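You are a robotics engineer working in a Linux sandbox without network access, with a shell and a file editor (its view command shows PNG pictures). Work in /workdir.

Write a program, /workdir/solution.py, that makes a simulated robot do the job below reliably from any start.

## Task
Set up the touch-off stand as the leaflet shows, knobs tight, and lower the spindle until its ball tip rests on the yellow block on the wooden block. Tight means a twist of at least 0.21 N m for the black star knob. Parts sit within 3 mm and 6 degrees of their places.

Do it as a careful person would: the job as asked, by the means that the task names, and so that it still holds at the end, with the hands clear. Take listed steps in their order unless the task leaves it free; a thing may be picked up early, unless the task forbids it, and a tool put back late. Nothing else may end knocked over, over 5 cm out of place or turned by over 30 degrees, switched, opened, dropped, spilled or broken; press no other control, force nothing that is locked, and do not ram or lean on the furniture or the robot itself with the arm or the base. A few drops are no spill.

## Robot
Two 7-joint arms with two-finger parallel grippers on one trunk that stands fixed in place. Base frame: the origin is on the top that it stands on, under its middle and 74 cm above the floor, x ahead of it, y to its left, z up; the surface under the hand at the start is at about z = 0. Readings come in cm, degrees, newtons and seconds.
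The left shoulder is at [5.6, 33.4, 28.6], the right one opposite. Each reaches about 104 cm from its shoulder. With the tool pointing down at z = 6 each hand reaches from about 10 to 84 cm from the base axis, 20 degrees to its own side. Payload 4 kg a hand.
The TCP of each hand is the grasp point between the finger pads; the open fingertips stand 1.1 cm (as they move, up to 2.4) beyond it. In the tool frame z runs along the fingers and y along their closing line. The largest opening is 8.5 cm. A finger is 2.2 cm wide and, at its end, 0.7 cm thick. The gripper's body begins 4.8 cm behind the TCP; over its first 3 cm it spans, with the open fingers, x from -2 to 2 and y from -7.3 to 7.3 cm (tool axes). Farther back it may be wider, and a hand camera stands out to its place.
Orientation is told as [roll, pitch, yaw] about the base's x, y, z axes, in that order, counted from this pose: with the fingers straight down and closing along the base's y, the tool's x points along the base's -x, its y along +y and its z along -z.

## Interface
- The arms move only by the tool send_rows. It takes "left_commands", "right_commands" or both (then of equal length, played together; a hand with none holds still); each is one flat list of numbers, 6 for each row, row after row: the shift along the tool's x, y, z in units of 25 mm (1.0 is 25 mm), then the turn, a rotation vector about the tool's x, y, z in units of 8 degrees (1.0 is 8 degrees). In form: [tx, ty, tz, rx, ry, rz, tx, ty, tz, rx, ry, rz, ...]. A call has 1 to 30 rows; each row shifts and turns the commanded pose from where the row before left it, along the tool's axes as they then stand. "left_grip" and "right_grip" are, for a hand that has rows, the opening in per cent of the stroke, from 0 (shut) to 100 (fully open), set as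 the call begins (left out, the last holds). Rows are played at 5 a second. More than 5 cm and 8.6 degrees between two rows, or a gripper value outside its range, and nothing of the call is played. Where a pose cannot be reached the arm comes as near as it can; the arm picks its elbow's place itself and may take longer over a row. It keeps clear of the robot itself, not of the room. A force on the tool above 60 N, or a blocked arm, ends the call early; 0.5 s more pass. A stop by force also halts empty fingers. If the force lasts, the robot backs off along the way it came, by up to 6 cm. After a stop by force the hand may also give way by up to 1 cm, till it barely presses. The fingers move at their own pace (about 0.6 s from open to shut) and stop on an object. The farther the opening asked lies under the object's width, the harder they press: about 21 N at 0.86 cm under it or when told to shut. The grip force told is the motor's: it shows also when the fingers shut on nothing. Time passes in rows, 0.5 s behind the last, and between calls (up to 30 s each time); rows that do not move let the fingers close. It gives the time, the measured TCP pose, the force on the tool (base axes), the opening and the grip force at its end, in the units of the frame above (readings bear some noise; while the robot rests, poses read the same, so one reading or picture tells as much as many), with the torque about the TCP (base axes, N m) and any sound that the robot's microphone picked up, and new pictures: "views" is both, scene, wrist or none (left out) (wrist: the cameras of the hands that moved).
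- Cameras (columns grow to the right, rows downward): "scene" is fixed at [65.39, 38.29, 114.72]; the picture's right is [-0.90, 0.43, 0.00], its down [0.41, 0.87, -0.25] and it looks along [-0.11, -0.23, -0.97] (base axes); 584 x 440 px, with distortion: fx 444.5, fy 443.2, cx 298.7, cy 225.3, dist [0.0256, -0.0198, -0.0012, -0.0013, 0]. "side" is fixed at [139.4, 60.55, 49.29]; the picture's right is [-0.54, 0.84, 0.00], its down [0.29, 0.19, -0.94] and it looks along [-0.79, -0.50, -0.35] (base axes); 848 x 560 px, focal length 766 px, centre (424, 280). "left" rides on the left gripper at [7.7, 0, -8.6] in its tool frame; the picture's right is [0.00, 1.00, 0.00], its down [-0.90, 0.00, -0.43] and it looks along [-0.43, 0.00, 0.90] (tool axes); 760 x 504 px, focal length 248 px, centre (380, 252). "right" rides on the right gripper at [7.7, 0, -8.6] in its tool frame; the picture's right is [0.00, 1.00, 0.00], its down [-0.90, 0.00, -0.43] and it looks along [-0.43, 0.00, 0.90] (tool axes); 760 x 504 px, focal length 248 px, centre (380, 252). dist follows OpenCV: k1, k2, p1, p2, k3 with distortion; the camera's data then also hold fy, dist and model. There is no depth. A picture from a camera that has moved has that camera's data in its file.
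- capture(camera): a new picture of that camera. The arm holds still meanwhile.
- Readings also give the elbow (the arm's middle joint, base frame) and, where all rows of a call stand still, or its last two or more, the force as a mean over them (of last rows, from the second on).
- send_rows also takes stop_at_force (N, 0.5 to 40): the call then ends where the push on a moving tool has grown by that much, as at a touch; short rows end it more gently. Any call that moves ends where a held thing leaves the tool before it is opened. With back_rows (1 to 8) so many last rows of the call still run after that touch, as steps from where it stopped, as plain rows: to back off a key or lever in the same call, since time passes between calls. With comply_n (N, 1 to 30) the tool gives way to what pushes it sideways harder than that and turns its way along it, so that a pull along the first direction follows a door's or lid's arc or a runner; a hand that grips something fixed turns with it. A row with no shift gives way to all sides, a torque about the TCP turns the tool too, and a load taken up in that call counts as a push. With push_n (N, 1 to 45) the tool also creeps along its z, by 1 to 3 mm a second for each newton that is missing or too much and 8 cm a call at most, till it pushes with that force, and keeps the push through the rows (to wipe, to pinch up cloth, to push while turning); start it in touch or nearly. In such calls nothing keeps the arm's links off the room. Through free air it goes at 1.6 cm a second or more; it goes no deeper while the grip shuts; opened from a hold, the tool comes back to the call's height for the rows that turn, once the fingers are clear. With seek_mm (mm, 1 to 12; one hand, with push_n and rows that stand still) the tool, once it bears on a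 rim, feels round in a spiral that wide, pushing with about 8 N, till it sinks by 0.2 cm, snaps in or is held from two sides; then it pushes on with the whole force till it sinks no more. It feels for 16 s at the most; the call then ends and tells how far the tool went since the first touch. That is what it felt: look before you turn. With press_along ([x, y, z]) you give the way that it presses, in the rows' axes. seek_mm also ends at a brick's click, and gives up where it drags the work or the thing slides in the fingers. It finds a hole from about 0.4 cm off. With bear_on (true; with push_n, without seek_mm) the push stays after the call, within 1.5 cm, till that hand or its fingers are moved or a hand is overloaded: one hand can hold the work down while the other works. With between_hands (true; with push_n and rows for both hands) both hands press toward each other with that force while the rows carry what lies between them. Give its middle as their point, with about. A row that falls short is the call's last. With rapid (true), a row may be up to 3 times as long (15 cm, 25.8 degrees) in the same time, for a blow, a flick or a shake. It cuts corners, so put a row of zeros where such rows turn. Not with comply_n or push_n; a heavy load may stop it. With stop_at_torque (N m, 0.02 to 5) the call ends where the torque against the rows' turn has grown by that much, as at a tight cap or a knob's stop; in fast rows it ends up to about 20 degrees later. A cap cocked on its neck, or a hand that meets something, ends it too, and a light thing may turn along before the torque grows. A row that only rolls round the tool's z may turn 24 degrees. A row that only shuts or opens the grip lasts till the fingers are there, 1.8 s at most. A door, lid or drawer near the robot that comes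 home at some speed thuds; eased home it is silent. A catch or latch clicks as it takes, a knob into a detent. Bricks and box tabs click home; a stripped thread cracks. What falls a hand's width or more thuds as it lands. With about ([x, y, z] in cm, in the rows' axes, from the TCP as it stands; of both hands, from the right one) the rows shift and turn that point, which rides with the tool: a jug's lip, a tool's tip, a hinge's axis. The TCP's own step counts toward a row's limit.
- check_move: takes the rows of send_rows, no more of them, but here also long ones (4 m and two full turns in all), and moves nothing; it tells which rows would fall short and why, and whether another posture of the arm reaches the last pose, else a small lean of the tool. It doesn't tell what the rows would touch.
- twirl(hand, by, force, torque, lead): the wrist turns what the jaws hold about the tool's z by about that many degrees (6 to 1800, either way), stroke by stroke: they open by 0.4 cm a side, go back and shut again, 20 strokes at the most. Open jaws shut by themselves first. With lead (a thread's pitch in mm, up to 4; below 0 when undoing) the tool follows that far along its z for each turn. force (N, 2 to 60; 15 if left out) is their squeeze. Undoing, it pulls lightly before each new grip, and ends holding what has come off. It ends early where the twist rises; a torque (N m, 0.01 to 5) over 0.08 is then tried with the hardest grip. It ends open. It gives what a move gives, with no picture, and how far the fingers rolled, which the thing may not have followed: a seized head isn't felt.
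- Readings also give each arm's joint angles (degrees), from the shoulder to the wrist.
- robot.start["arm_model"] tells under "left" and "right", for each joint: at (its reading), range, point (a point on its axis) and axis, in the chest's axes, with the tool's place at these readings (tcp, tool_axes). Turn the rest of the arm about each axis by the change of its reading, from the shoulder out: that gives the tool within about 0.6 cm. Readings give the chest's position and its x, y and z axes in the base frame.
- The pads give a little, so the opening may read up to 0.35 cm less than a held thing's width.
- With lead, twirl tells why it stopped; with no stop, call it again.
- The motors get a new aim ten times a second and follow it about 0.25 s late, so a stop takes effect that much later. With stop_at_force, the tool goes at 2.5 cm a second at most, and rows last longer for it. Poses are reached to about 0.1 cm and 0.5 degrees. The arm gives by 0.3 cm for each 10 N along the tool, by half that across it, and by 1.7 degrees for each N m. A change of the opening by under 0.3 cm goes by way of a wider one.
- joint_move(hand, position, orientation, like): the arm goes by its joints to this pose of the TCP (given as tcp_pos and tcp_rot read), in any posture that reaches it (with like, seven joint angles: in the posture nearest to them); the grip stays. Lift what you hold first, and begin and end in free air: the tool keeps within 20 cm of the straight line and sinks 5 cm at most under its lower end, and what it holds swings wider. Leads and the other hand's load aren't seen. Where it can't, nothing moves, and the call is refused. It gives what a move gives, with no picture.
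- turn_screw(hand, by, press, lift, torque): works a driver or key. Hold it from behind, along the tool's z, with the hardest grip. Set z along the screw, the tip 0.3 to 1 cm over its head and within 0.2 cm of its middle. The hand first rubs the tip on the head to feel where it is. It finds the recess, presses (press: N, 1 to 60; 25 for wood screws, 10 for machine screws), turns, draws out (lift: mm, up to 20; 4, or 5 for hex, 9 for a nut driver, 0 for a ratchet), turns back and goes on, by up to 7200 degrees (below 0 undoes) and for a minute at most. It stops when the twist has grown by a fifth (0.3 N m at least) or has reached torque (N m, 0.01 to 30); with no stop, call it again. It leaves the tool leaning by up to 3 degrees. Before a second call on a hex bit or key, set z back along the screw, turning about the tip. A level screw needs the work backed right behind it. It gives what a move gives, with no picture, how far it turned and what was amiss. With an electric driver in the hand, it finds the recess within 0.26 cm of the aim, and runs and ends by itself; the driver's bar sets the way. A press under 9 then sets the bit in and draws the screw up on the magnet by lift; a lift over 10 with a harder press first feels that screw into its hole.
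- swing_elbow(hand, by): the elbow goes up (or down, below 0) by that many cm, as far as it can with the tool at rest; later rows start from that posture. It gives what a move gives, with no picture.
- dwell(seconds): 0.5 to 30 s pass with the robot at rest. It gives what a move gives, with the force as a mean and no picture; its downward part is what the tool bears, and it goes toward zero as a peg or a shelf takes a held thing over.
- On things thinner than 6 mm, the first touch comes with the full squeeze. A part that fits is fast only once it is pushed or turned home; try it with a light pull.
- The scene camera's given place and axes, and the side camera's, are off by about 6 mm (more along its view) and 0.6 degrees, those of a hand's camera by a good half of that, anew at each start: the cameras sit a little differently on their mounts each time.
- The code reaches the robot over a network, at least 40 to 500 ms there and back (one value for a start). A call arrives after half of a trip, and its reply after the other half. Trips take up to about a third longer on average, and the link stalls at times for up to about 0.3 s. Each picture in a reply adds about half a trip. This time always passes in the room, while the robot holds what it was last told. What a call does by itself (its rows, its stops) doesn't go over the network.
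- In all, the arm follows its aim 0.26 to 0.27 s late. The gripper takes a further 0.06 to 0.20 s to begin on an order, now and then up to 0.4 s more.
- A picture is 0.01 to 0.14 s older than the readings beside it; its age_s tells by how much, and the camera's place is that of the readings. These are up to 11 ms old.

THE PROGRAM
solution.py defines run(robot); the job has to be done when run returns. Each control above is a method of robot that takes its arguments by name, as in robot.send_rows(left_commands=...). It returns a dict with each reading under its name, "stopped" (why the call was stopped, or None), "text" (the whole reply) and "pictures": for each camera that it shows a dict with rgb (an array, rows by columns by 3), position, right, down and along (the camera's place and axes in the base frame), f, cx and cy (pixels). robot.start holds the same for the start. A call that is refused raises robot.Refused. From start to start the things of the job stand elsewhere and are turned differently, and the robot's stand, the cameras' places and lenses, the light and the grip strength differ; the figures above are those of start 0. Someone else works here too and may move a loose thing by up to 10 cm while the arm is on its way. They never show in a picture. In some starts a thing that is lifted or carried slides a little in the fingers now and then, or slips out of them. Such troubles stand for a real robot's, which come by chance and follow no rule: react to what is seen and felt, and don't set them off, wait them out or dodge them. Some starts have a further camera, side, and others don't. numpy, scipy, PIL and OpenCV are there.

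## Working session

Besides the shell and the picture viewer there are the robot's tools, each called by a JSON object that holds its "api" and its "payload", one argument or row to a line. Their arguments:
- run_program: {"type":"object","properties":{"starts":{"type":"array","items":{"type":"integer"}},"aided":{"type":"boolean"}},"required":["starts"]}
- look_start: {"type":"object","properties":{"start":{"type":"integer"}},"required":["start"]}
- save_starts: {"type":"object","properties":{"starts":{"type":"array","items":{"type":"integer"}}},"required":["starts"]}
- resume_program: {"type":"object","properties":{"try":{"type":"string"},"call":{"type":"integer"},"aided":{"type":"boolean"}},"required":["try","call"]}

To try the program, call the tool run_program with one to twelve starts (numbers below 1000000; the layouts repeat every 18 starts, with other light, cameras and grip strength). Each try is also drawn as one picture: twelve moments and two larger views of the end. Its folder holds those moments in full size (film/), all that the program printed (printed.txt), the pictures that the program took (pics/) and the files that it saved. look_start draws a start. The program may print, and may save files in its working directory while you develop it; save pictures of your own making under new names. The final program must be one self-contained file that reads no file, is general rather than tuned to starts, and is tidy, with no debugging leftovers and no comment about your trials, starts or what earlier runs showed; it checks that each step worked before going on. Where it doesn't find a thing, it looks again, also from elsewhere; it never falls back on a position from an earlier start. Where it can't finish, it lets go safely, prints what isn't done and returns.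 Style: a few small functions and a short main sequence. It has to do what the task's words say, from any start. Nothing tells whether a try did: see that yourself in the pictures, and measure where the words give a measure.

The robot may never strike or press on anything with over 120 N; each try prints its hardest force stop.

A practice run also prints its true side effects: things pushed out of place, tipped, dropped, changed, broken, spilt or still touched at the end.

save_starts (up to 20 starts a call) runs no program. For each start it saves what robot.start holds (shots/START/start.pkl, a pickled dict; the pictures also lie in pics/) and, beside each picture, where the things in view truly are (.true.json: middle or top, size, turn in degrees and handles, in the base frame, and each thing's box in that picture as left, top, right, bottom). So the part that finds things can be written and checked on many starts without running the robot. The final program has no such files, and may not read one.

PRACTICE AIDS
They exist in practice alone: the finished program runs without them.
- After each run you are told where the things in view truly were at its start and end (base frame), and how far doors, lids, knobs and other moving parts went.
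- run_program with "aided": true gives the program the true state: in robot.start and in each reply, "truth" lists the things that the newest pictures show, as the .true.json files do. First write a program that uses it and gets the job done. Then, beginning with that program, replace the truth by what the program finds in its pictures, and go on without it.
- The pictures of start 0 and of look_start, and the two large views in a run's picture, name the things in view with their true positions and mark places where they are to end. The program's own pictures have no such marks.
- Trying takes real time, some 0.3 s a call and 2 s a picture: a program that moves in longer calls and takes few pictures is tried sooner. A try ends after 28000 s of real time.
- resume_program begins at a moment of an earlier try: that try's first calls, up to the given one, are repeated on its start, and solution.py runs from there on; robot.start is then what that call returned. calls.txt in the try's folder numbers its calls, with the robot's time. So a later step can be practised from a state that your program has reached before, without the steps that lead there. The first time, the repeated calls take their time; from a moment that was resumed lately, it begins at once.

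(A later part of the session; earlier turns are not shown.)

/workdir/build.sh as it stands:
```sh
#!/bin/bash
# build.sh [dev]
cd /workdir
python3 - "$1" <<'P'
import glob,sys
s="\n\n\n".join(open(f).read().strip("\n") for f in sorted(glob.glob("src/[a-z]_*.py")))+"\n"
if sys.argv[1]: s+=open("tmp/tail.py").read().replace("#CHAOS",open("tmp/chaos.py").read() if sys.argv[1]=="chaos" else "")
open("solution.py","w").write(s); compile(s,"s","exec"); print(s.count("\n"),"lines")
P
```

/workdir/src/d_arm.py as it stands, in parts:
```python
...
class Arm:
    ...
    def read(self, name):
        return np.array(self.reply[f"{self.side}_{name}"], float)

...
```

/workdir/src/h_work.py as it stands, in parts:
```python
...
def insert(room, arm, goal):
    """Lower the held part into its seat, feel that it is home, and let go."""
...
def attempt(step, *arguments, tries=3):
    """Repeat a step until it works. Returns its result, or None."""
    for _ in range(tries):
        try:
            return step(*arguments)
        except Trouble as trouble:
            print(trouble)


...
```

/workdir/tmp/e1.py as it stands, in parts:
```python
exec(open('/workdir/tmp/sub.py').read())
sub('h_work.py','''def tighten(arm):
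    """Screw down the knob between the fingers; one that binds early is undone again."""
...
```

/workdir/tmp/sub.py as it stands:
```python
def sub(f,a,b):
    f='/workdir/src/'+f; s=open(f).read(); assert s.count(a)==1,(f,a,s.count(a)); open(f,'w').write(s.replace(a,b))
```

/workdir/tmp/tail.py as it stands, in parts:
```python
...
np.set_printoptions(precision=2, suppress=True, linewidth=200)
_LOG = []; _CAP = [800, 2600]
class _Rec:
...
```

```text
      stop 157 send_rows stopped in row 9 (right hand): the force on the tool changed by as muc [68.78, -9.41, 17.2] [0.5, -0.8, 0.2] [0.05, 0.02, 0.02] []
  [157 t582/635] lowered True off [ 0.01 -0.03 -0.03 -0.    0.1   0.  ] tool tilt 3
      twirl 159 970.0 6 None [69.01, -9.3, 16.93] [29.2, 60.3, 28.1, 34.9, -21.2, 88.3, -159.3] []
      twirl 160 720.0 5 None [69.04, -9.28, 16.82] [28.7, 60.0, 25.6, 35.5, -19.0, 87.4, -160.4] []
      twirl 161 424.0 5 the twist at the wrist rose to the torque asked for [68.76, -9.47, 16.64] [21.3, 59.4, -0.2, 35.1, 2.1, 86.5, -15.4] []
  [163 t776/802] == installed second knob True cpu 34
  [167 t788/811] recognise bushing merit 0.82 shown 1.00 moved [-0.06  0.    0.  ] tilt 0
  [167 t788/811] study bushing [93.84  4.67  1.55] 
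  [174 t807/822] picked bushing left tilt 37 width 5.09 off [-0.    0.   -0.02  0.   -0.1   0.  ]
  [177 t812/829] gauge 0.44 0.65 0.65 0.73 0.73 slid [-0.02  0.    0.03] ry 2.3 
      stop 181 send_rows stopped in row 15 (left hand): the force on the tool changed by as muc [59.26, -9.29, 15.74] [-0.8, -0.3, 0.3] [-0.03, 0.01, 0.0] []
  [181 t823/838] lowered True off [-0.1   0.02 -0.16  0.08 -0.12 -0.02] tool tilt 35
  [184 t829/844] seated? bushing True 0.63 [ 0.04 -0.01 -0.07 -0.27  0.29  0.  ] 
  [184 t829/844] == installed bushing True cpu 35
  [189 t843/855] recognise spindle merit 0.67 shown 1.00 moved [-0.43 -0.2   0.  ] tilt 90
  [189 t843/855] study spindle [ 73.39 -31.69   1.82] 
  [196 t861/868] picked spindle right tilt 21 width 3.57 off [ 0.01  0.   -0.02  0.   -0.19 -0.  ]
  [199 t871/880] gauge 0.27 0.28 0.26 0.15 0.28 slid [-0.12  0.    0.24] ry 0.9 
      stop 203 send_rows stopped in row 21 (right hand): the force on the tool changed by as mu [58.63, -10.95, 19.6] [0.8, 1.1, -4.7] [-0.04, 0.02, 0.02] []
  [203 t883/893] lowered True off [-0.13 -0.05  2.3   0.03  0.11 -0.06] tool tilt 74
  [204 t883/896] gauge 0.22 0.15 0.24 0.15 0.21 slid [-0. -0. -0.] ry -0.0 
  [208 t913/939] seated? spindle True 0.60 [-0.1  -0.06 -0.1   0.08  0.01  0.  ] 
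  [208 t913/939] == installed spindle True cpu 40
The stand is set up and the spindle rests on the block.
  [210 t924/946] end 14:04:49

start 131: the program ran to its end; ended at 880 s after 224 calls; force stops 0; side effects: none; picture: runs/018_start131/film.png
truly, at the start (base frame, cm): small wooden block middle [34.3, -23.3, 2.1], turned -157.0 degrees; yellow setting block middle [24.6, -33.3, 1.2], turned -11.0 degrees; blue bridge middle [18.9, -7.2, 0.8], turned 2.0 degrees; brass guide bushing middle [64.2, 1.7, 1.6], turned -126.0 degrees; bench spindle middle [52.4, -22.1, 1.8], turned 60.0 degrees; black star knob middle [74.2, 0.2, 1.2], turned -159.0 degrees; black star knob middle [94.2, -7.2, 1.2], turned -51.0 degrees; touch-off leaflet middle [44.4, 21.2, 13.3], turned 4.0 degrees
truly, at the end (base frame, cm): small wooden block middle [50.0, -9.5, 3.5], turned 180.0 degrees; yellow setting block middle [50.1, -9.5, 6.2], turned 0.0 degrees; blue bridge middle [50.0, -9.5, 12.6], turned 0.0 degrees; brass guide bushing middle [50.0, -9.5, 12.8], turned -89.0 degrees; bench spindle middle [50.0, -9.5, 13.8], turned 58.0 degrees; black star knob middle [41.2, -9.5, 14.6], turned -118.0 degrees; black star knob middle [58.8, -9.5, 14.6], turned 20.0 degrees
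 0.    0.14 -0.1  -0.46] tool tilt 45
  [158 t553/588] laid down
  [162 t559/596] recognise second knob merit 0.72 shown 1.00 moved [ 0.02 -0.05  0.  ] tilt 0
  [162 t559/596] study second knob [10.02 13.97  1.15] 
  [169 t577/610] picked second knob right tilt 0 width 3.22 off [0.07 0.   0.07 0.   0.27 0.  ]
  [172 t582/617] gauge 0.57 0.66 0.64 0.66 0.62 slid [0.   0.   0.05] ry 2.8 
      stop 176 send_rows stopped in row 9 (right hand): the force on the tool changed by as muc [58.81, -9.51, 17.08] [-2.5, -1.3, 1.7] [-0.04, 0.09, -0.01] []
  [176 t593/626] lowered True off [ 0.1  -0.01 -0.05 -0.08  0.   -0.4 ] tool tilt 0
      twirl 178 970.0 6 None [58.8, -9.52, 16.84] [44.1, 46.3, 40.4, 70.9, -28.9, 72.0, -164.6] []
      twirl 179 720.0 5 None [58.79, -9.51, 16.66] [43.0, 46.1, 38.7, 70.9, -28.3, 71.8, -165.4] []
      twirl 180 475.0 5 the twist at the wrist rose to the torque asked for [58.76, -9.51, 16.6] [29.0, 42.4, 9.5, 70.5, -6.5, 67.0, -59.0] []
  [182 t780/772] == installed second knob True cpu 36
  [185 t786/779] recognise bushing merit 0.81 shown 1.00 moved [0.04 0.08 0.  ] tilt 0
  [185 t786/779] study bushing [64.19  1.72  1.55] 
  [192 t803/789] picked bushing right tilt 0 width 4.94 off [ 0.01  0.   -0.01  0.    0.    0.  ]
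  [195 t807/794] gauge 0.69 0.70 0.69 0.71 0.72 slid [0. 0. 0.] ry 0.0 
      stop 199 send_rows stopped in row 14 (right hand): the force on the tool changed by as mu [50.08, -9.46, 15.52] [0.2, -1.5, 0.7] [0.01, 0.02, -0.02] []
  [199 t818/803] lowered True off [-0.04 -0.05  0.06 -0.    0.    0.32] tool tilt 0
  [202 t823/808] seated? bushing True 0.72 [ 0.07  0.02  0.1   0.16  0.51 -0.  ] 
  [202 t823/808] == installed bushing True cpu 39
  [206 t831/817] recognise spindle merit 0.71 shown 1.00 moved [-0.1   0.06  0.  ] tilt 90
  [206 t831/817] study spindle [ 52.33 -21.99   1.82] 
  [213 t848/826] picked spindle right tilt 38 width 3.57 off [ 0.01 -0.   -0.08  0.   -0.2   0.  ]
  [216 t855/836] gauge 0.41 0.22 0.43 0.19 0.46 slid [ 0.09  0.   -0.07] ry 0.9 
      stop 220 send_rows stopped in row 29 (right hand): the force on the tool changed by as mu [49.52, -8.65, 17.24] [0.1, -0.4, -3.1] [-0.01, -0.05, 0.0] []
  [220 t869/850] lowered True off [-0.14  0.    0.    0.06  0.28 -0.1 ] tool tilt 51
  [223 t876/856] seated? spindle True 0.60 [-0.39 -0.3   0.03 -1.83  2.04 -0.  ] 
  [223 t876/856] == installed spindle True cpu 43
The stand is set up and the spindle rests on the block.
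  [224 t880/858] end 14:03:44

start 132: the program ran to its end; ended at 728 s after 168 calls; force stops 0; side effects: none; picture: runs/018_start132/film.png
truly, at the start (base frame, cm): small wooden block middle [52.5, -22.2, 2.1], turned 168.0 degrees; yellow setting block middle [38.4, -21.4, 1.2], turned -90.0 degrees; blue bridge middle [22.9, -23.6, 0.8], turned -106.0 degrees; brass guide bushing middle [40.7, -5.8, 1.6], turned -32.0 degrees; bench spindle middle [76.7, -1.6, 1.8], turned -147.0 degrees; black star knob middle [72.9, -22.1, 1.2], turned 172.0 degrees; black star knob middle [63.5, -22.0, 1.2], turned -31.0 degrees; touch-off leaflet middle [53.0, 17.4, 13.3], turned -1.0 degrees
truly, at the end (base frame, cm): small wooden block middle [60.1, -9.5, 3.5], turned -180.0 degrees; yellow setting block middle [60.1, -9.4, 6.2], turned 1.0 degrees; blue bridge middle [60.0, -9.5, 12.6], turned 0.0 degrees; brass guide bushing middle [60.0, -9.5, 12.8], turned -76.0 degrees; bench spindle middle [60.1, -9.5, 13.8], turned -175.0 degrees; black star knob middle [68.8, -9.5, 14.6], turned 170.0 degrees; black star knob middle [51.2, -9.5, 14.6], turned 4.0 degrees
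]
  [103 t407/439] == installed first knob True cpu 18
  [106 t411/445] recognise second knob merit 0.83 shown 1.00 moved [ 0.04 -0.16  0.  ] tilt 0
  [106 t411/445] study second knob [ 72.99 -22.1    1.15] 
  [113 t426/455] picked second knob right tilt 0 width 2.96 off [ 0.02  0.   -0.06  0.   -0.    0.  ]
  [115 t428/459] gauge 0.53 0.71 0.62 0.70 0.62 slid [0. 0. 0.] ry 0.0 
      stop 119 send_rows stopped in row 8 (right hand): the force on the tool changed by as muc [68.83, -9.55, 17.21] [-3.4, -1.6, 0.4] [0.01, -0.03, 0.01] []
  [119 t437/467] lowered True off [ 0.12 -0.06 -0.01 -0.3   0.   -0.1 ] tool tilt 0
      twirl 121 790.0 5 None [68.76, -9.54, 17.01] [26.5, 57.9, 21.3, 38.9, -18.2, 84.9, -157.9] []
      twirl 122 900.0 6 None [68.88, -9.44, 16.76] [26.9, 59.7, 24.1, 35.9, -20.7, 87.6, -157.5] []
      twirl 123 450.0 5 the twist at the wrist rose to the torque asked for [68.76, -9.5, 16.58] [20.8, 59.0, 2.2, 35.8, -2.2, 85.9, -28.8] []
  [125 t629/640] == installed second knob True cpu 19
  [129 t638/650] recognise bushing merit 0.82 shown 1.00 moved [-0.01  0.04  0.  ] tilt 0
  [129 t638/650] study bushing [40.67 -5.73  1.55] 
  [136 t654/660] picked bushing right tilt 8 width 4.94 off [ 0.03  0.   -0.01  0.   -0.    0.  ]
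  [139 t658/666] gauge 0.74 0.76 0.80 0.75 0.76 slid [-0.  0.  0.] ry -0.0 
      stop 143 send_rows stopped in row 14 (right hand): the force on the tool changed by as mu [60.24, -9.47, 15.62] [-0.5, -0.4, -0.5] [-0.03, 0.01, 0.0] []
  [143 t667/675] lowered True off [-0.05  0.    0.17  0.    0.   -0.11] tool tilt 8
  [146 t672/679] seated? bushing True 0.65 [ 0.07  0.01  0.08 -0.15  0.05  0.  ] 
  [146 t672/679] == installed bushing True cpu 23
  [150 t685/690] recognise spindle merit 0.82 shown 1.00 moved [-0.3  -0.25  0.  ] tilt 90
  [150 t685/690] study spindle [76.67 -1.53  1.82] 
  [157 t700/701] picked spindle left tilt 30 width 3.57 off [-0.12 -0.   -0.03  0.    0.4   0.  ]
  [160 t706/709] gauge 0.55 0.73 0.73 0.74 0.71 slid [-0.05  0.   -0.03] ry -0.4 
      stop 164 send_rows stopped in row 29 (left hand): the force on the tool changed by as muc [59.27, -9.94, 17.29] [0.5, -0.6, -1.4] [-0.06, -0.01, -0.01] []
  [164 t718/720] lowered True off [ 0.01  0.01  0.07 -0.05 -0.08 -0.03] tool tilt 59
  [167 t724/725] seated? spindle True 0.48 [-0.27 -0.2  -0.09 -0.47  2.15 -0.  ] 
  [167 t724/725] == installed spindle True cpu 26
The stand is set up and the spindle rests on the block.
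  [168 t728/728] end 14:02:12

start 133: the program ran to its end; ended at 899 s after 257 calls; force stops 0; side effects: none; picture: runs/018_start133/film.png
truly, at the start (base frame, cm): small wooden block middle [67.4, 18.6, 2.1], turned -100.0 degrees; yellow setting block middle [70.0, 32.8, 1.2], turned 139.0 degrees; blue bridge middle [90.6, 4.0, 0.8], turned 130.0 degrees; brass guide bushing middle [19.2, -0.9, 1.6], turned 118.0 degrees; bench spindle middle [54.6, 20.1, 1.8], turned 146.0 degrees; black star knob middle [16.0, 13.4, 1.2], turned 85.0 degrees; black star knob middle [39.4, -0.5, 1.2], turned -14.0 degrees; touch-off leaflet middle [56.3, -14.2, 13.3], turned 179.0 degrees
truly, at the end (base frame, cm): small wooden block middle [50.1, 9.5, 3.5], turned 180.0 degrees; yellow setting block middle [50.1, 9.4, 6.2], turned 180.0 degrees; blue bridge middle [50.0, 9.5, 12.6], turned -180.0 degrees; brass guide bushing middle [50.1, 9.5, 12.8], turned 15.0 degrees; bench spindle middle [50.0, 9.5, 13.8], turned 140.0 degrees; black star knob middle [41.2, 9.5, 14.6], turned 36.0 degrees; black star knob middle [58.8, 9.5, 14.6], turned 25.0 degrees
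n 1.00 moved [-0.3 -0.4  0. ] tilt 180
  [190 t754/770] study bushing [26.02  5.52  1.55] 
the bushing needs another grip
  [194 t770/786] recognise bushing merit 0.85 shown 0.88 moved [-0.02  0.02  0.  ] tilt 180
  [194 t770/786] study bushing [26.    5.54  1.55] 
  [201 t785/796] picked bushing left tilt 52 width 4.16 off [ 0.07  0.   -0.08  0.   -0.    0.  ]
      stop 202 joint_move stopped (left hand): the held thing left the tool; the commanded pose  [22.97, 4.22, 13.28] [-0.7, 0.2, 0.9] [0.0, -0.03, -0.03] []
the bushing left the fingers
  [209 t796/813] found bushing [16.5  -2.5   1.55] tilt 0 
  [212 t802/820] recognise bushing merit 0.88 shown 1.00 moved [0.   0.02 0.  ] tilt 0
  [212 t802/820] study bushing [16.5  -2.47  1.55] 
  [219 t817/833] picked bushing left tilt 0 width 4.97 off [-0.03 -0.   -0.06  0.   -0.1   0.  ]
  [221 t820/838] gauge 0.46 0.52 0.74 0.58 0.76 slid [ 0.   -0.    0.53] ry -1.0 
      stop 225 send_rows stopped in row 8 (left hand): the force on the tool changed by as much [50.02, 9.37, 17.39] [-0.7, 0.3, 1.0] [-0.04, 0.02, -0.02] []
  [225 t828/846] lowered True off [ 0.06 -0.14  1.35 -0.2   0.42 -0.  ] tool tilt 1
  [226 t828/848] gauge 0.69 0.67 0.67 0.79 0.79 slid [0. 0. 0.] ry 0.0 
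the bushing did not come home
  [229 t833/857] gauge 0.72 0.73 0.71 0.77 0.76 slid [0. 0. 0.] ry 0.0 
      stop 233 send_rows stopped in row 14 (left hand): the force on the tool changed by as muc [49.82, 9.45, 15.53] [0.4, 3.0, 0.8] [0.08, 0.14, 0.03] []
  [233 t843/868] lowered True off [ 0.01 -0.04 -0.51 -0.    0.22  0.1 ] tool tilt 1
  [236 t848/873] seated? bushing True 0.72 [-0.06  0.05  0.09 -0.28 -0.23  0.  ] 
  [236 t848/873] == installed bushing True cpu 48
  [239 t855/880] recognise spindle merit 0.77 shown 1.00 moved [-0.19 -0.06  0.  ] tilt 90
  [239 t855/880] study spindle [48.64 29.15  1.82] 
  [246 t870/891] picked spindle left tilt 45 width 3.54 off [-0.05  0.    0.05  0.    0.2   0.  ]
  [249 t877/899] gauge 0.51 0.68 0.68 0.68 0.58 slid [ 0.09  0.   -0.09] ry 0.5 
      stop 253 send_rows stopped in row 29 (left hand): the force on the tool changed by as muc [49.67, 8.79, 17.23] [-0.7, -0.4, -2.6] [-0.04, -0.02, 0.03] []
  [253 t889/909] lowered True off [ 0.    0.11  0.04  0.28  0.08 -0.18] tool tilt 45
  [256 t895/914] seated? spindle True 0.65 [-0.07  0.01  0.02  0.18  0.89 -0.22] 
  [256 t895/914] == installed spindle True cpu 51
The stand is set up and the spindle rests on the block.
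  [257 t898/915] end 14:05:14

start 134: the program ran to its end; ended at 970 s after 249 calls; force stops 0; side effects: none; picture: runs/018_start134/film.png
truly, at the start (base frame, cm): small wooden block middle [68.1, -22.8, 2.1], turned 4.0 degrees; yellow setting block middle [22.2, -18.6, 1.2], turned -1.0 degrees; blue bridge middle [37.8, -15.3, 0.8], turned 123.0 degrees; brass guide bushing middle [92.3, -6.5, 1.6], turned 163.0 degrees; bench spindle middle [62.1, 6.0, 1.8], turned 65.0 degrees; black star knob middle [83.7, -4.2, 1.2], turned 34.0 degrees; black star knob middle [67.0, 7.2, 1.5], turned -152.0 degrees; touch-off leaflet middle [64.2, 19.1, 13.3], turned -9.0 degrees
truly, at the end (base frame, cm): small wooden block middle [60.0, -9.5, 3.5], turned 0.0 degrees; yellow setting block middle [60.0, -9.4, 6.2], turned 0.0 degrees; blue bridge middle [60.0, -9.5, 12.6], turned 180.0 degrees; brass guide bushing middle [60.0, -9.5, 12.8], turned 149.0 degrees; bench spindle middle [60.1, -9.5, 13.8], turned 108.0 degrees; black star knob middle [51.2, -9.5, 14.6], turned -47.0 degrees; black star knob middle [68.8, -9.5, 14.6], turned -95.0 degrees
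 0.   -0.24] tool tilt 38
  [184 t642/672] laid down
  [187 t646/676] recognise second knob merit 0.72 shown 1.00 moved [ 0.09 -0.03 -0.04] tilt 0
  [187 t646/676] study second knob [25.12 12.07  1.15] 
  [194 t662/686] picked second knob right tilt 0 width 3.22 off [-0.04  0.    0.11  0.   -0.2   0.  ]
  [196 t666/692] gauge 0.59 0.66 0.68 0.67 0.61 slid [0.   0.   0.03] ry 2.7 
      stop 200 send_rows stopped in row 10 (right hand): the force on the tool changed by as mu [68.81, -9.59, 17.05] [0.6, -0.2, 0.2] [0.01, -0.04, -0.02] []
  [200 t676/700] lowered True off [ 0.05 -0.02 -0.03  0.1  -0.1   0.01] tool tilt 0
      twirl 202 970.0 6 None [68.79, -9.54, 16.71] [28.9, 58.1, 28.2, 40.5, -23.7, 84.3, -156.5] []
      twirl 203 720.0 5 None [68.78, -9.53, 16.52] [28.1, 58.7, 26.2, 39.1, -22.0, 85.2, -158.0] []
      twirl 204 449.0 5 the twist at the wrist rose to the torque asked for [68.88, -9.48, 16.37] [21.5, 57.8, 2.7, 38.8, -1.5, 82.9, -27.8] []
  [206 t863/847] == installed second knob True cpu 66
  [209 t868/852] recognise bushing merit 0.88 shown 1.00 moved [-0.01 -0.03 -0.  ] tilt 0
  [209 t868/852] study bushing [92.29 -6.55  1.55] 
  [216 t884/862] picked bushing right tilt 38 width 4.96 off [-0.02  0.   -0.11 -0.    0.1  -0.  ]
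  [219 t889/869] gauge 0.70 0.72 0.71 0.72 0.72 slid [0. 0. 0.] ry -0.0 
      stop 223 send_rows stopped in row 12 (right hand): the force on the tool changed by as mu [59.46, -9.3, 15.72] [-1.0, 0.0, 0.5] [-0.03, 0.0, 0.02] []
  [223 t899/878] lowered True off [ 0.04  0.04  0.38 -0.08  0.2  -0.09] tool tilt 37
  [226 t904/883] seated? bushing True 0.60 [ 0.03  0.05 -0.01  0.17  0.07  0.  ] 
  [226 t904/883] == installed bushing True cpu 68
  [231 t918/896] recognise spindle merit 0.68 shown 1.00 moved [ 0.06 -0.07 -0.  ] tilt 90
  [231 t918/896] study spindle [ 28.09 -15.05   1.82] 
  [238 t934/905] picked spindle left tilt 30 width 3.56 off [-0.06  0.   -0.08  0.    0.1   0.  ]
  [241 t943/916] gauge 0.53 0.35 0.50 0.19 0.45 slid [-0.15  0.    0.17] ry 0.6 
      stop 245 send_rows stopped in row 30 (left hand): the force on the tool changed by as muc [59.28, -8.73, 17.28] [0.9, -1.2, -2.2] [-0.03, -0.03, -0.01] []
  [245 t956/927] lowered True off [-0.1  -0.02 -0.09  0.    0.35 -0.13] tool tilt 60
  [248 t962/933] seated? spindle True 0.57 [-0.29 -0.23  0.03 -1.64  1.69 -0.  ] 
  [248 t962/933] == installed spindle True cpu 73
The stand is set up and the spindle rests on the block.
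  [249 t970/937] end 14:05:39

start 135: the program ran to its end; ended at 732 s after 168 calls; force stops 0; side effects: none; picture: runs/018_start135/film.png
truly, at the start (base frame, cm): small wooden block middle [35.5, 52.1, 2.1], turned -149.0 degrees; yellow setting block middle [16.3, 43.1, 1.2], turned -134.0 degrees; blue bridge middle [27.4, 28.1, 0.8], turned -164.0 degrees; brass guide bushing middle [9.7, -4.2, 1.6], turned -166.0 degrees; bench spindle middle [38.2, 1.6, 1.8], turned -141.0 degrees; black star knob middle [28.6, -15.9, 1.2], turned -147.0 degrees; black star knob middle [34.2, -22.9, 1.2], turned -142.0 degrees; touch-off leaflet middle [55.7, 7.8, 13.3], turned -82.0 degrees
truly, at the end (base frame, cm): small wooden block middle [25.5, 4.9, 3.5], turned 90.0 degrees; yellow setting block middle [25.5, 4.9, 6.2], turned 90.0 degrees; blue bridge middle [25.5, 4.9, 12.6], turned -90.0 degrees; brass guide bushing middle [25.6, 5.0, 12.8], turned 157.0 degrees; bench spindle middle [25.6, 5.0, 13.8], turned -120.0 degrees; black star knob middle [25.5, -3.8, 14.6], turned -151.0 degrees; black star knob middle [25.5, 13.8, 14.6], turned -71.0 degrees

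  [103 t408/459] == installed first knob True cpu 30
  [107 t416/466] recognise second knob merit 0.78 shown 1.00 moved [-0.03 -0.    0.  ] tilt 0
  [107 t416/466] study second knob [ 28.59 -15.84   1.15] 
  [114 t430/477] picked second knob left tilt 0 width 3.19 off [-0.07  0.   -0.02  0.    0.1   0.  ]
  [116 t432/480] gauge 0.43 0.70 0.60 0.70 0.60 slid [-0.  0.  0.] ry 0.0 
      stop 120 send_rows stopped in row 8 (left hand): the force on the tool changed by as much [25.59, -3.78, 17.21] [-2.4, 1.3, 1.6] [-0.02, -0.07, 0.03] []
  [120 t439/486] lowered True off [-0.   -0.    0.03  0.3   0.1  -0.3 ] tool tilt 0
      twirl 122 840.0 6 None [25.48, -3.81, 17.02] [17.7, 48.7, -78.0, 102.7, 50.4, 72.6, 175.7] []
      twirl 123 720.0 5 None [25.49, -3.8, 16.83] [17.6, 48.9, -78.1, 102.9, 50.7, 72.5, 175.6] []
      twirl 124 578.0 6 the twist at the wrist rose to the torque asked for [25.48, -3.83, 16.68] [40.4, 27.3, -30.5, 103.6, 16.9, 53.6, 12.4] []
  [126 t637/656] == installed second knob True cpu 32
  [129 t644/664] recognise bushing merit 0.81 shown 1.00 moved [-0.01  0.15  0.  ] tilt 0
  [129 t644/664] study bushing [ 9.69 -4.14  1.55] 
  [136 t658/674] picked bushing left tilt 8 width 5.02 off [-0.04 -0.    0.03  0.   -0.1  -0.  ]
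  [139 t662/679] gauge 0.66 0.67 0.58 0.75 0.72 slid [ 0. -0.  0.] ry -0.0 
      stop 143 send_rows stopped in row 13 (left hand): the force on the tool changed by as muc [25.59, 4.92, 15.6] [0.0, -0.1, 0.4] [-0.03, 0.09, -0.01] []
  [143 t670/687] lowered True off [ 0.01  0.02  0.18 -0.3  -0.1  -0.18] tool tilt 8
  [146 t675/691] seated? bushing True 0.67 [ 0.01  0.04  0.11 -0.04  0.26  0.  ] 
  [146 t675/691] == installed bushing True cpu 35
  [150 t690/705] recognise spindle merit 0.81 shown 1.00 moved [-0.08  0.03  0.  ] tilt 90
  [150 t690/705] study spindle [38.16  1.56  1.82] 
  [157 t704/716] picked spindle right tilt 15 width 3.56 off [-0.02  0.    0.04  0.   -0.2   0.  ]
  [160 t710/726] gauge 0.28 0.12 0.27 0.10 0.21 slid [-0.04  0.   -0.01] ry -0.2 
      stop 164 send_rows stopped in row 29 (right hand): the force on the tool changed by as mu [26.48, 4.45, 16.92] [0.0, -0.3, -3.0] [-0.01, -0.03, -0.01] []
  [164 t722/737] lowered True off [-0.08 -0.04  0.06 -0.16  0.06  0.  ] tool tilt 75
  [167 t728/742] seated? spindle True 0.49 [-0.01  0.04 -0.03 -0.36  0.34  0.  ] 
  [167 t728/742] == installed spindle True cpu 40
The stand is set up and the spindle rests on the block.
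  [168 t732/744] end 14:02:22
```

```bash
cd /workdir; cp -r src tmp/bak/src_018; cat > tmp/tr.sh <<'P'
#!/bin/bash
for d in /workdir/runs/$1_start*; do echo "$(basename $d): $(grep -v '^ ' $d/printed.txt | grep -v 'The stand is set' | uniq -c | awk '{n=$1; $1=""; printf "%s%s;", $0, (n>1?" x"n:"")}')"; done
P
chmod +x tmp/tr.sh; tmp/tr.sh 018; grep -c REFUSED runs/018_*/printed.txt | tr '\n' ' '; grep -h "posture differs" runs/018_*/printed.txt; grep -h "sound\|heard" runs/018_*/printed.txt | cut -c1-250
```

```text
018_start124:  the bridge left the fingers; the second knob left the fingers;
018_start125: 
018_start126: 
018_start127: 
018_start128:  the fingers missed the second knob;
018_start129:  the hand met something over the bridge; the bridge needs another grip; the bushing did not come home;
018_start130:  the hand met something over the bridge; the bridge needs another grip;
018_start131:  the fingers missed the wooden block;
018_start132: 
018_start133:  the bridge left the fingers; the fingers missed the bushing; the bushing left the fingers; the bushing needs another grip; the bushing left the fingers; the bushing did not come home;
018_start134: 
018_start135: 
runs/018_start124/printed.txt:0 runs/018_start125/printed.txt:0 runs/018_start126/printed.txt:0 runs/018_start127/printed.txt:0 runs/018_start128/printed.txt:0 runs/018_start129/printed.txt:0 runs/018_start130/printed.txt:0 runs/018_start131/printed.txt:0 runs/018_start132/printed.txt:0 runs/018_start133/printed.txt:0 runs/018_start134/printed.txt:0 runs/018_start135/printed.txt:0       posture differs 129 [32. 41. -1. 68. 23. -1. -9.] [31.2, 41.0, -1.6, 68.5, 15.2, -1.6, -1.2]
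      stop 183 joint_move stopped (right hand): the held thing left the tool; the commanded pose [32.02, 0.05, 18.33] [-0.4, -0.8, 0.0] [-0.03, 0.03, 0.0] ['heard: thud']
```

View /workdir/runs/018_start130/film.png

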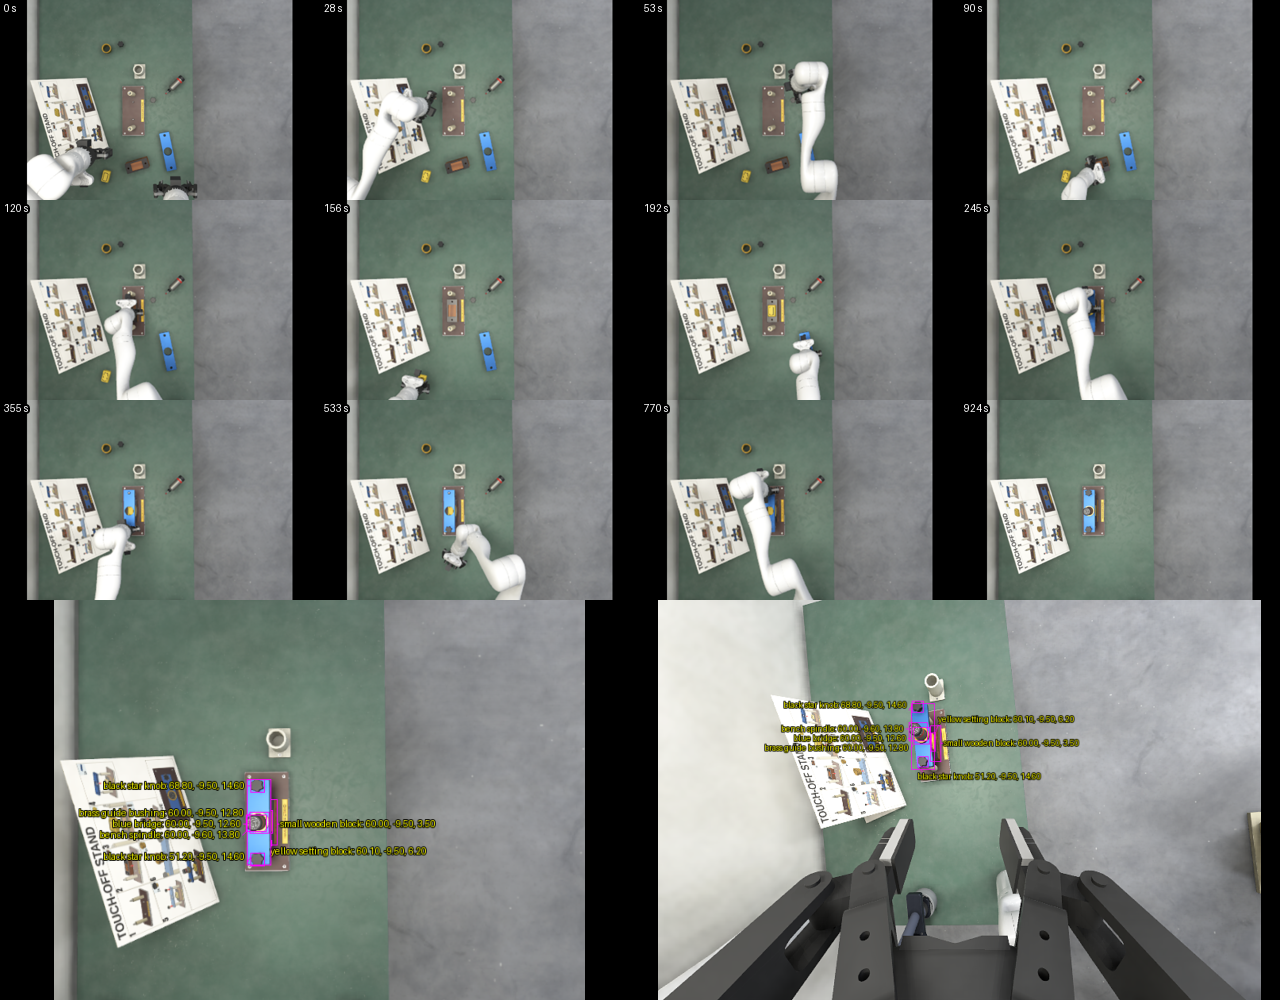

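```bash
cd /workdir; for s in 129 130 131 128 133; do echo "== $s"; grep -B4 -A6 "hand met\|fingers missed" runs/018_start$s/printed.txt | cut -c1-190; done
```

```text
== 129
  [82 t210/273] == installed yellow block True cpu 22
  [86 t217/281] recognise bridge merit 0.94 shown 1.00 moved [-0.25  0.16  0.  ] tilt 0
  [86 t217/281] study bridge [29.13 -8.99  0.8 ] 
      stop 91 send_rows stopped in row 4 (right hand): the force on the tool changed by as muc [29.06, -8.87, 3.22] [-0.2, -1.9, 4.2] [-0.03, 0.15, 0.05] []
the hand met something over the bridge
  [96 t234/298] recognise bridge merit 0.94 shown 1.00 moved [-7.25  3.12 -0.  ] tilt 0
  [96 t234/298] study bridge [21.88 -5.87  0.8 ] 
the bridge needs another grip
  [99 t237/303] recognise bridge merit 0.93 shown 1.00 moved [0.07 0.16 0.  ] tilt 0
  [99 t237/303] study bridge [21.94 -5.71  0.8 ] 
  [106 t253/316] picked bridge right tilt 8 width 5.38 off [ 0.16  0.   -0.05  0.   -0.1   0.  ]
== 130
  [63 t182/253] == installed yellow block True cpu 24
  [66 t188/260] recognise bridge merit 0.86 shown 1.00 moved [0.03 0.01 0.  ] tilt 0
  [66 t188/260] study bridge [ 37.98 -27.99   0.8 ] 
      stop 71 send_rows stopped in row 5 (right hand): the force on the tool changed by as muc [38.25, -28.0, 3.23] [-1.5, 0.6, 3.0] [-0.15, -0.05, -0.07] []
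the hand met something over the bridge
  [76 t208/281] recognise bridge merit 0.81 shown 1.00 moved [-1.42 -5.77  0.  ] tilt 0
  [76 t208/281] study bridge [ 36.55 -33.76   0.8 ] 
the bridge needs another grip
  [79 t212/286] recognise bridge merit 0.86 shown 1.00 moved [ 0.02 -0.02  0.  ] tilt 0
  [79 t212/286] study bridge [ 36.57 -33.78   0.8 ] 
  [86 t230/300] picked bridge right tilt 7 width 5.4 off [-0.03  0.   -0.01  0.    0.2   0.  ]
== 131
  [21 t50/119]     bushing 
  [21 t50/119]     spindle 
  [26 t76/142] recognise wooden block merit 0.80 shown 1.00 moved [-0.   -0.05  0.  ] tilt 0
  [26 t76/142] study wooden block [ 34.27 -23.34   2.05] 
the fingers missed the wooden block
  [38 t94/165] found wooden block [ 24.58 -23.47   2.05] tilt 0 
  [41 t100/171] recognise wooden block merit 0.86 shown 1.00 moved [0.04 0.01 0.  ] tilt 0
  [41 t100/171] study wooden block [ 24.62 -23.46   2.05] 
  [48 t117/186] picked wooden block left tilt 7 width 5.4 off [-0.05  0.   -0.04  0.   -0.2   0.  ]
  [50 t121/193] gauge 0.72 0.78 0.77 0.79 0.79 slid [0. 0. 0.] ry -0.0 
      stop 54 send_rows stopped in row 10 (left hand): the force on the tool changed by as muc [49.83, -9.53, 5.52] [-0.8, 0.2, 0.9] [-0.01, 0.1, -0.04] []
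== 128
      twirl 101 552.0 6 the twist at the wrist rose to the torque asked for [58.79, 9.49, 17.17] [37.2, 58.2, -5.8, 36.9, 5.1, 83.6, 0.9] []
  [103 t442/494] == installed first knob True cpu 27
  [107 t452/503] recognise second knob merit 0.76 shown 1.00 moved [-0.01 -0.14  0.  ] tilt 0
  [107 t452/503] study second knob [30.88  4.45  1.15] 
the fingers missed the second knob
  [119 t471/527] found second knob [21.13  1.99  1.15] tilt 0 
  [122 t482/536] recognise second knob merit 0.69 shown 1.00 moved [ 1.84  0.54 -0.  ] tilt 0
  [122 t482/536] study second knob [22.97  2.53  1.15] 
  [129 t499/549] picked second knob left tilt 0 width 3.19 off [ 0.11  0.    0.04  0.   -0.    0.  ]
  [131 t502/555] gauge 0.42 0.58 0.60 0.63 0.60 slid [-0.  0.  0.] ry -0.0 
      stop 135 send_rows stopped in row 9 (left hand): the force on the tool changed by as much [41.26, 9.45, 17.14] [-2.3, -2.3, 0.1] [0.18, -0.3, 0.02] []
== 133
      twirl 155 398.0 5 the twist at the wrist rose to the torque asked for [41.19, 9.53, 16.72] [45.4, 39.9, -9.6, 75.7, 7.7, 64.8, -19.5] []
  [157 t695/707] == installed second knob True cpu 26
  [160 t701/716] recognise bushing merit 0.87 shown 1.00 moved [0.02 0.02 0.  ] tilt 0
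  [160 t701/716] study bushing [19.19 -0.88  1.55] 
the fingers missed the bushing
  [172 t720/736] found bushing [14.06  0.65  2.37] tilt 80 
  [175 t727/742] recognise bushing merit 0.84 shown 0.90 moved [ 0.11 -0.06  0.  ] tilt 80
  [175 t727/742] study bushing [14.17  0.6   2.37] 
  [182 t743/754] picked bushing right tilt 50 width 4.92 off [ 0.13  0.   -0.07  0.   -0.3  -0.  ]
      stop 183 joint_move stopped (right hand): the held thing left the tool; the commanded pose [32.02, 0.05, 18.33] [-0.4, -0.8, 0.0] [-0.03, 0.03, 0.0] ['heard: thud']
the bushing left the fingers
```

```bash
cd /workdir; export OMP_NUM_THREADS=1 OPENBLAS_NUM_THREADS=1; python3 - <<'P'
s=open('tmp/tail.py').read()
s=s.replace('''_LOG = []; _CAP''','''_print = print
def print(*a, **k):
    with open("dev.txt", "a") as f: _print(*a, file=f)
    if not str(a[0]).startswith(" "): _print(*a)
_LOG = []; _CAP''')
open('tmp/tail.py','w').write(s)
import sys; sys.path.insert(0,'tmp')
from sub import sub
sub('h_work.py','''    """Repeat a step until it works. Returns its result, or None."""''','''    """Repeat a step until it works; a picture or a plan that makes no sense fails it too. Returns its result, or None."""''')
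sub('h_work.py','''        except Trouble as trouble:
            print(trouble)''','''        except (Trouble, ValueError, cv2.error) as trouble:
            print(trouble)''')
P
./build.sh dev
```

```text
1549 lines
```

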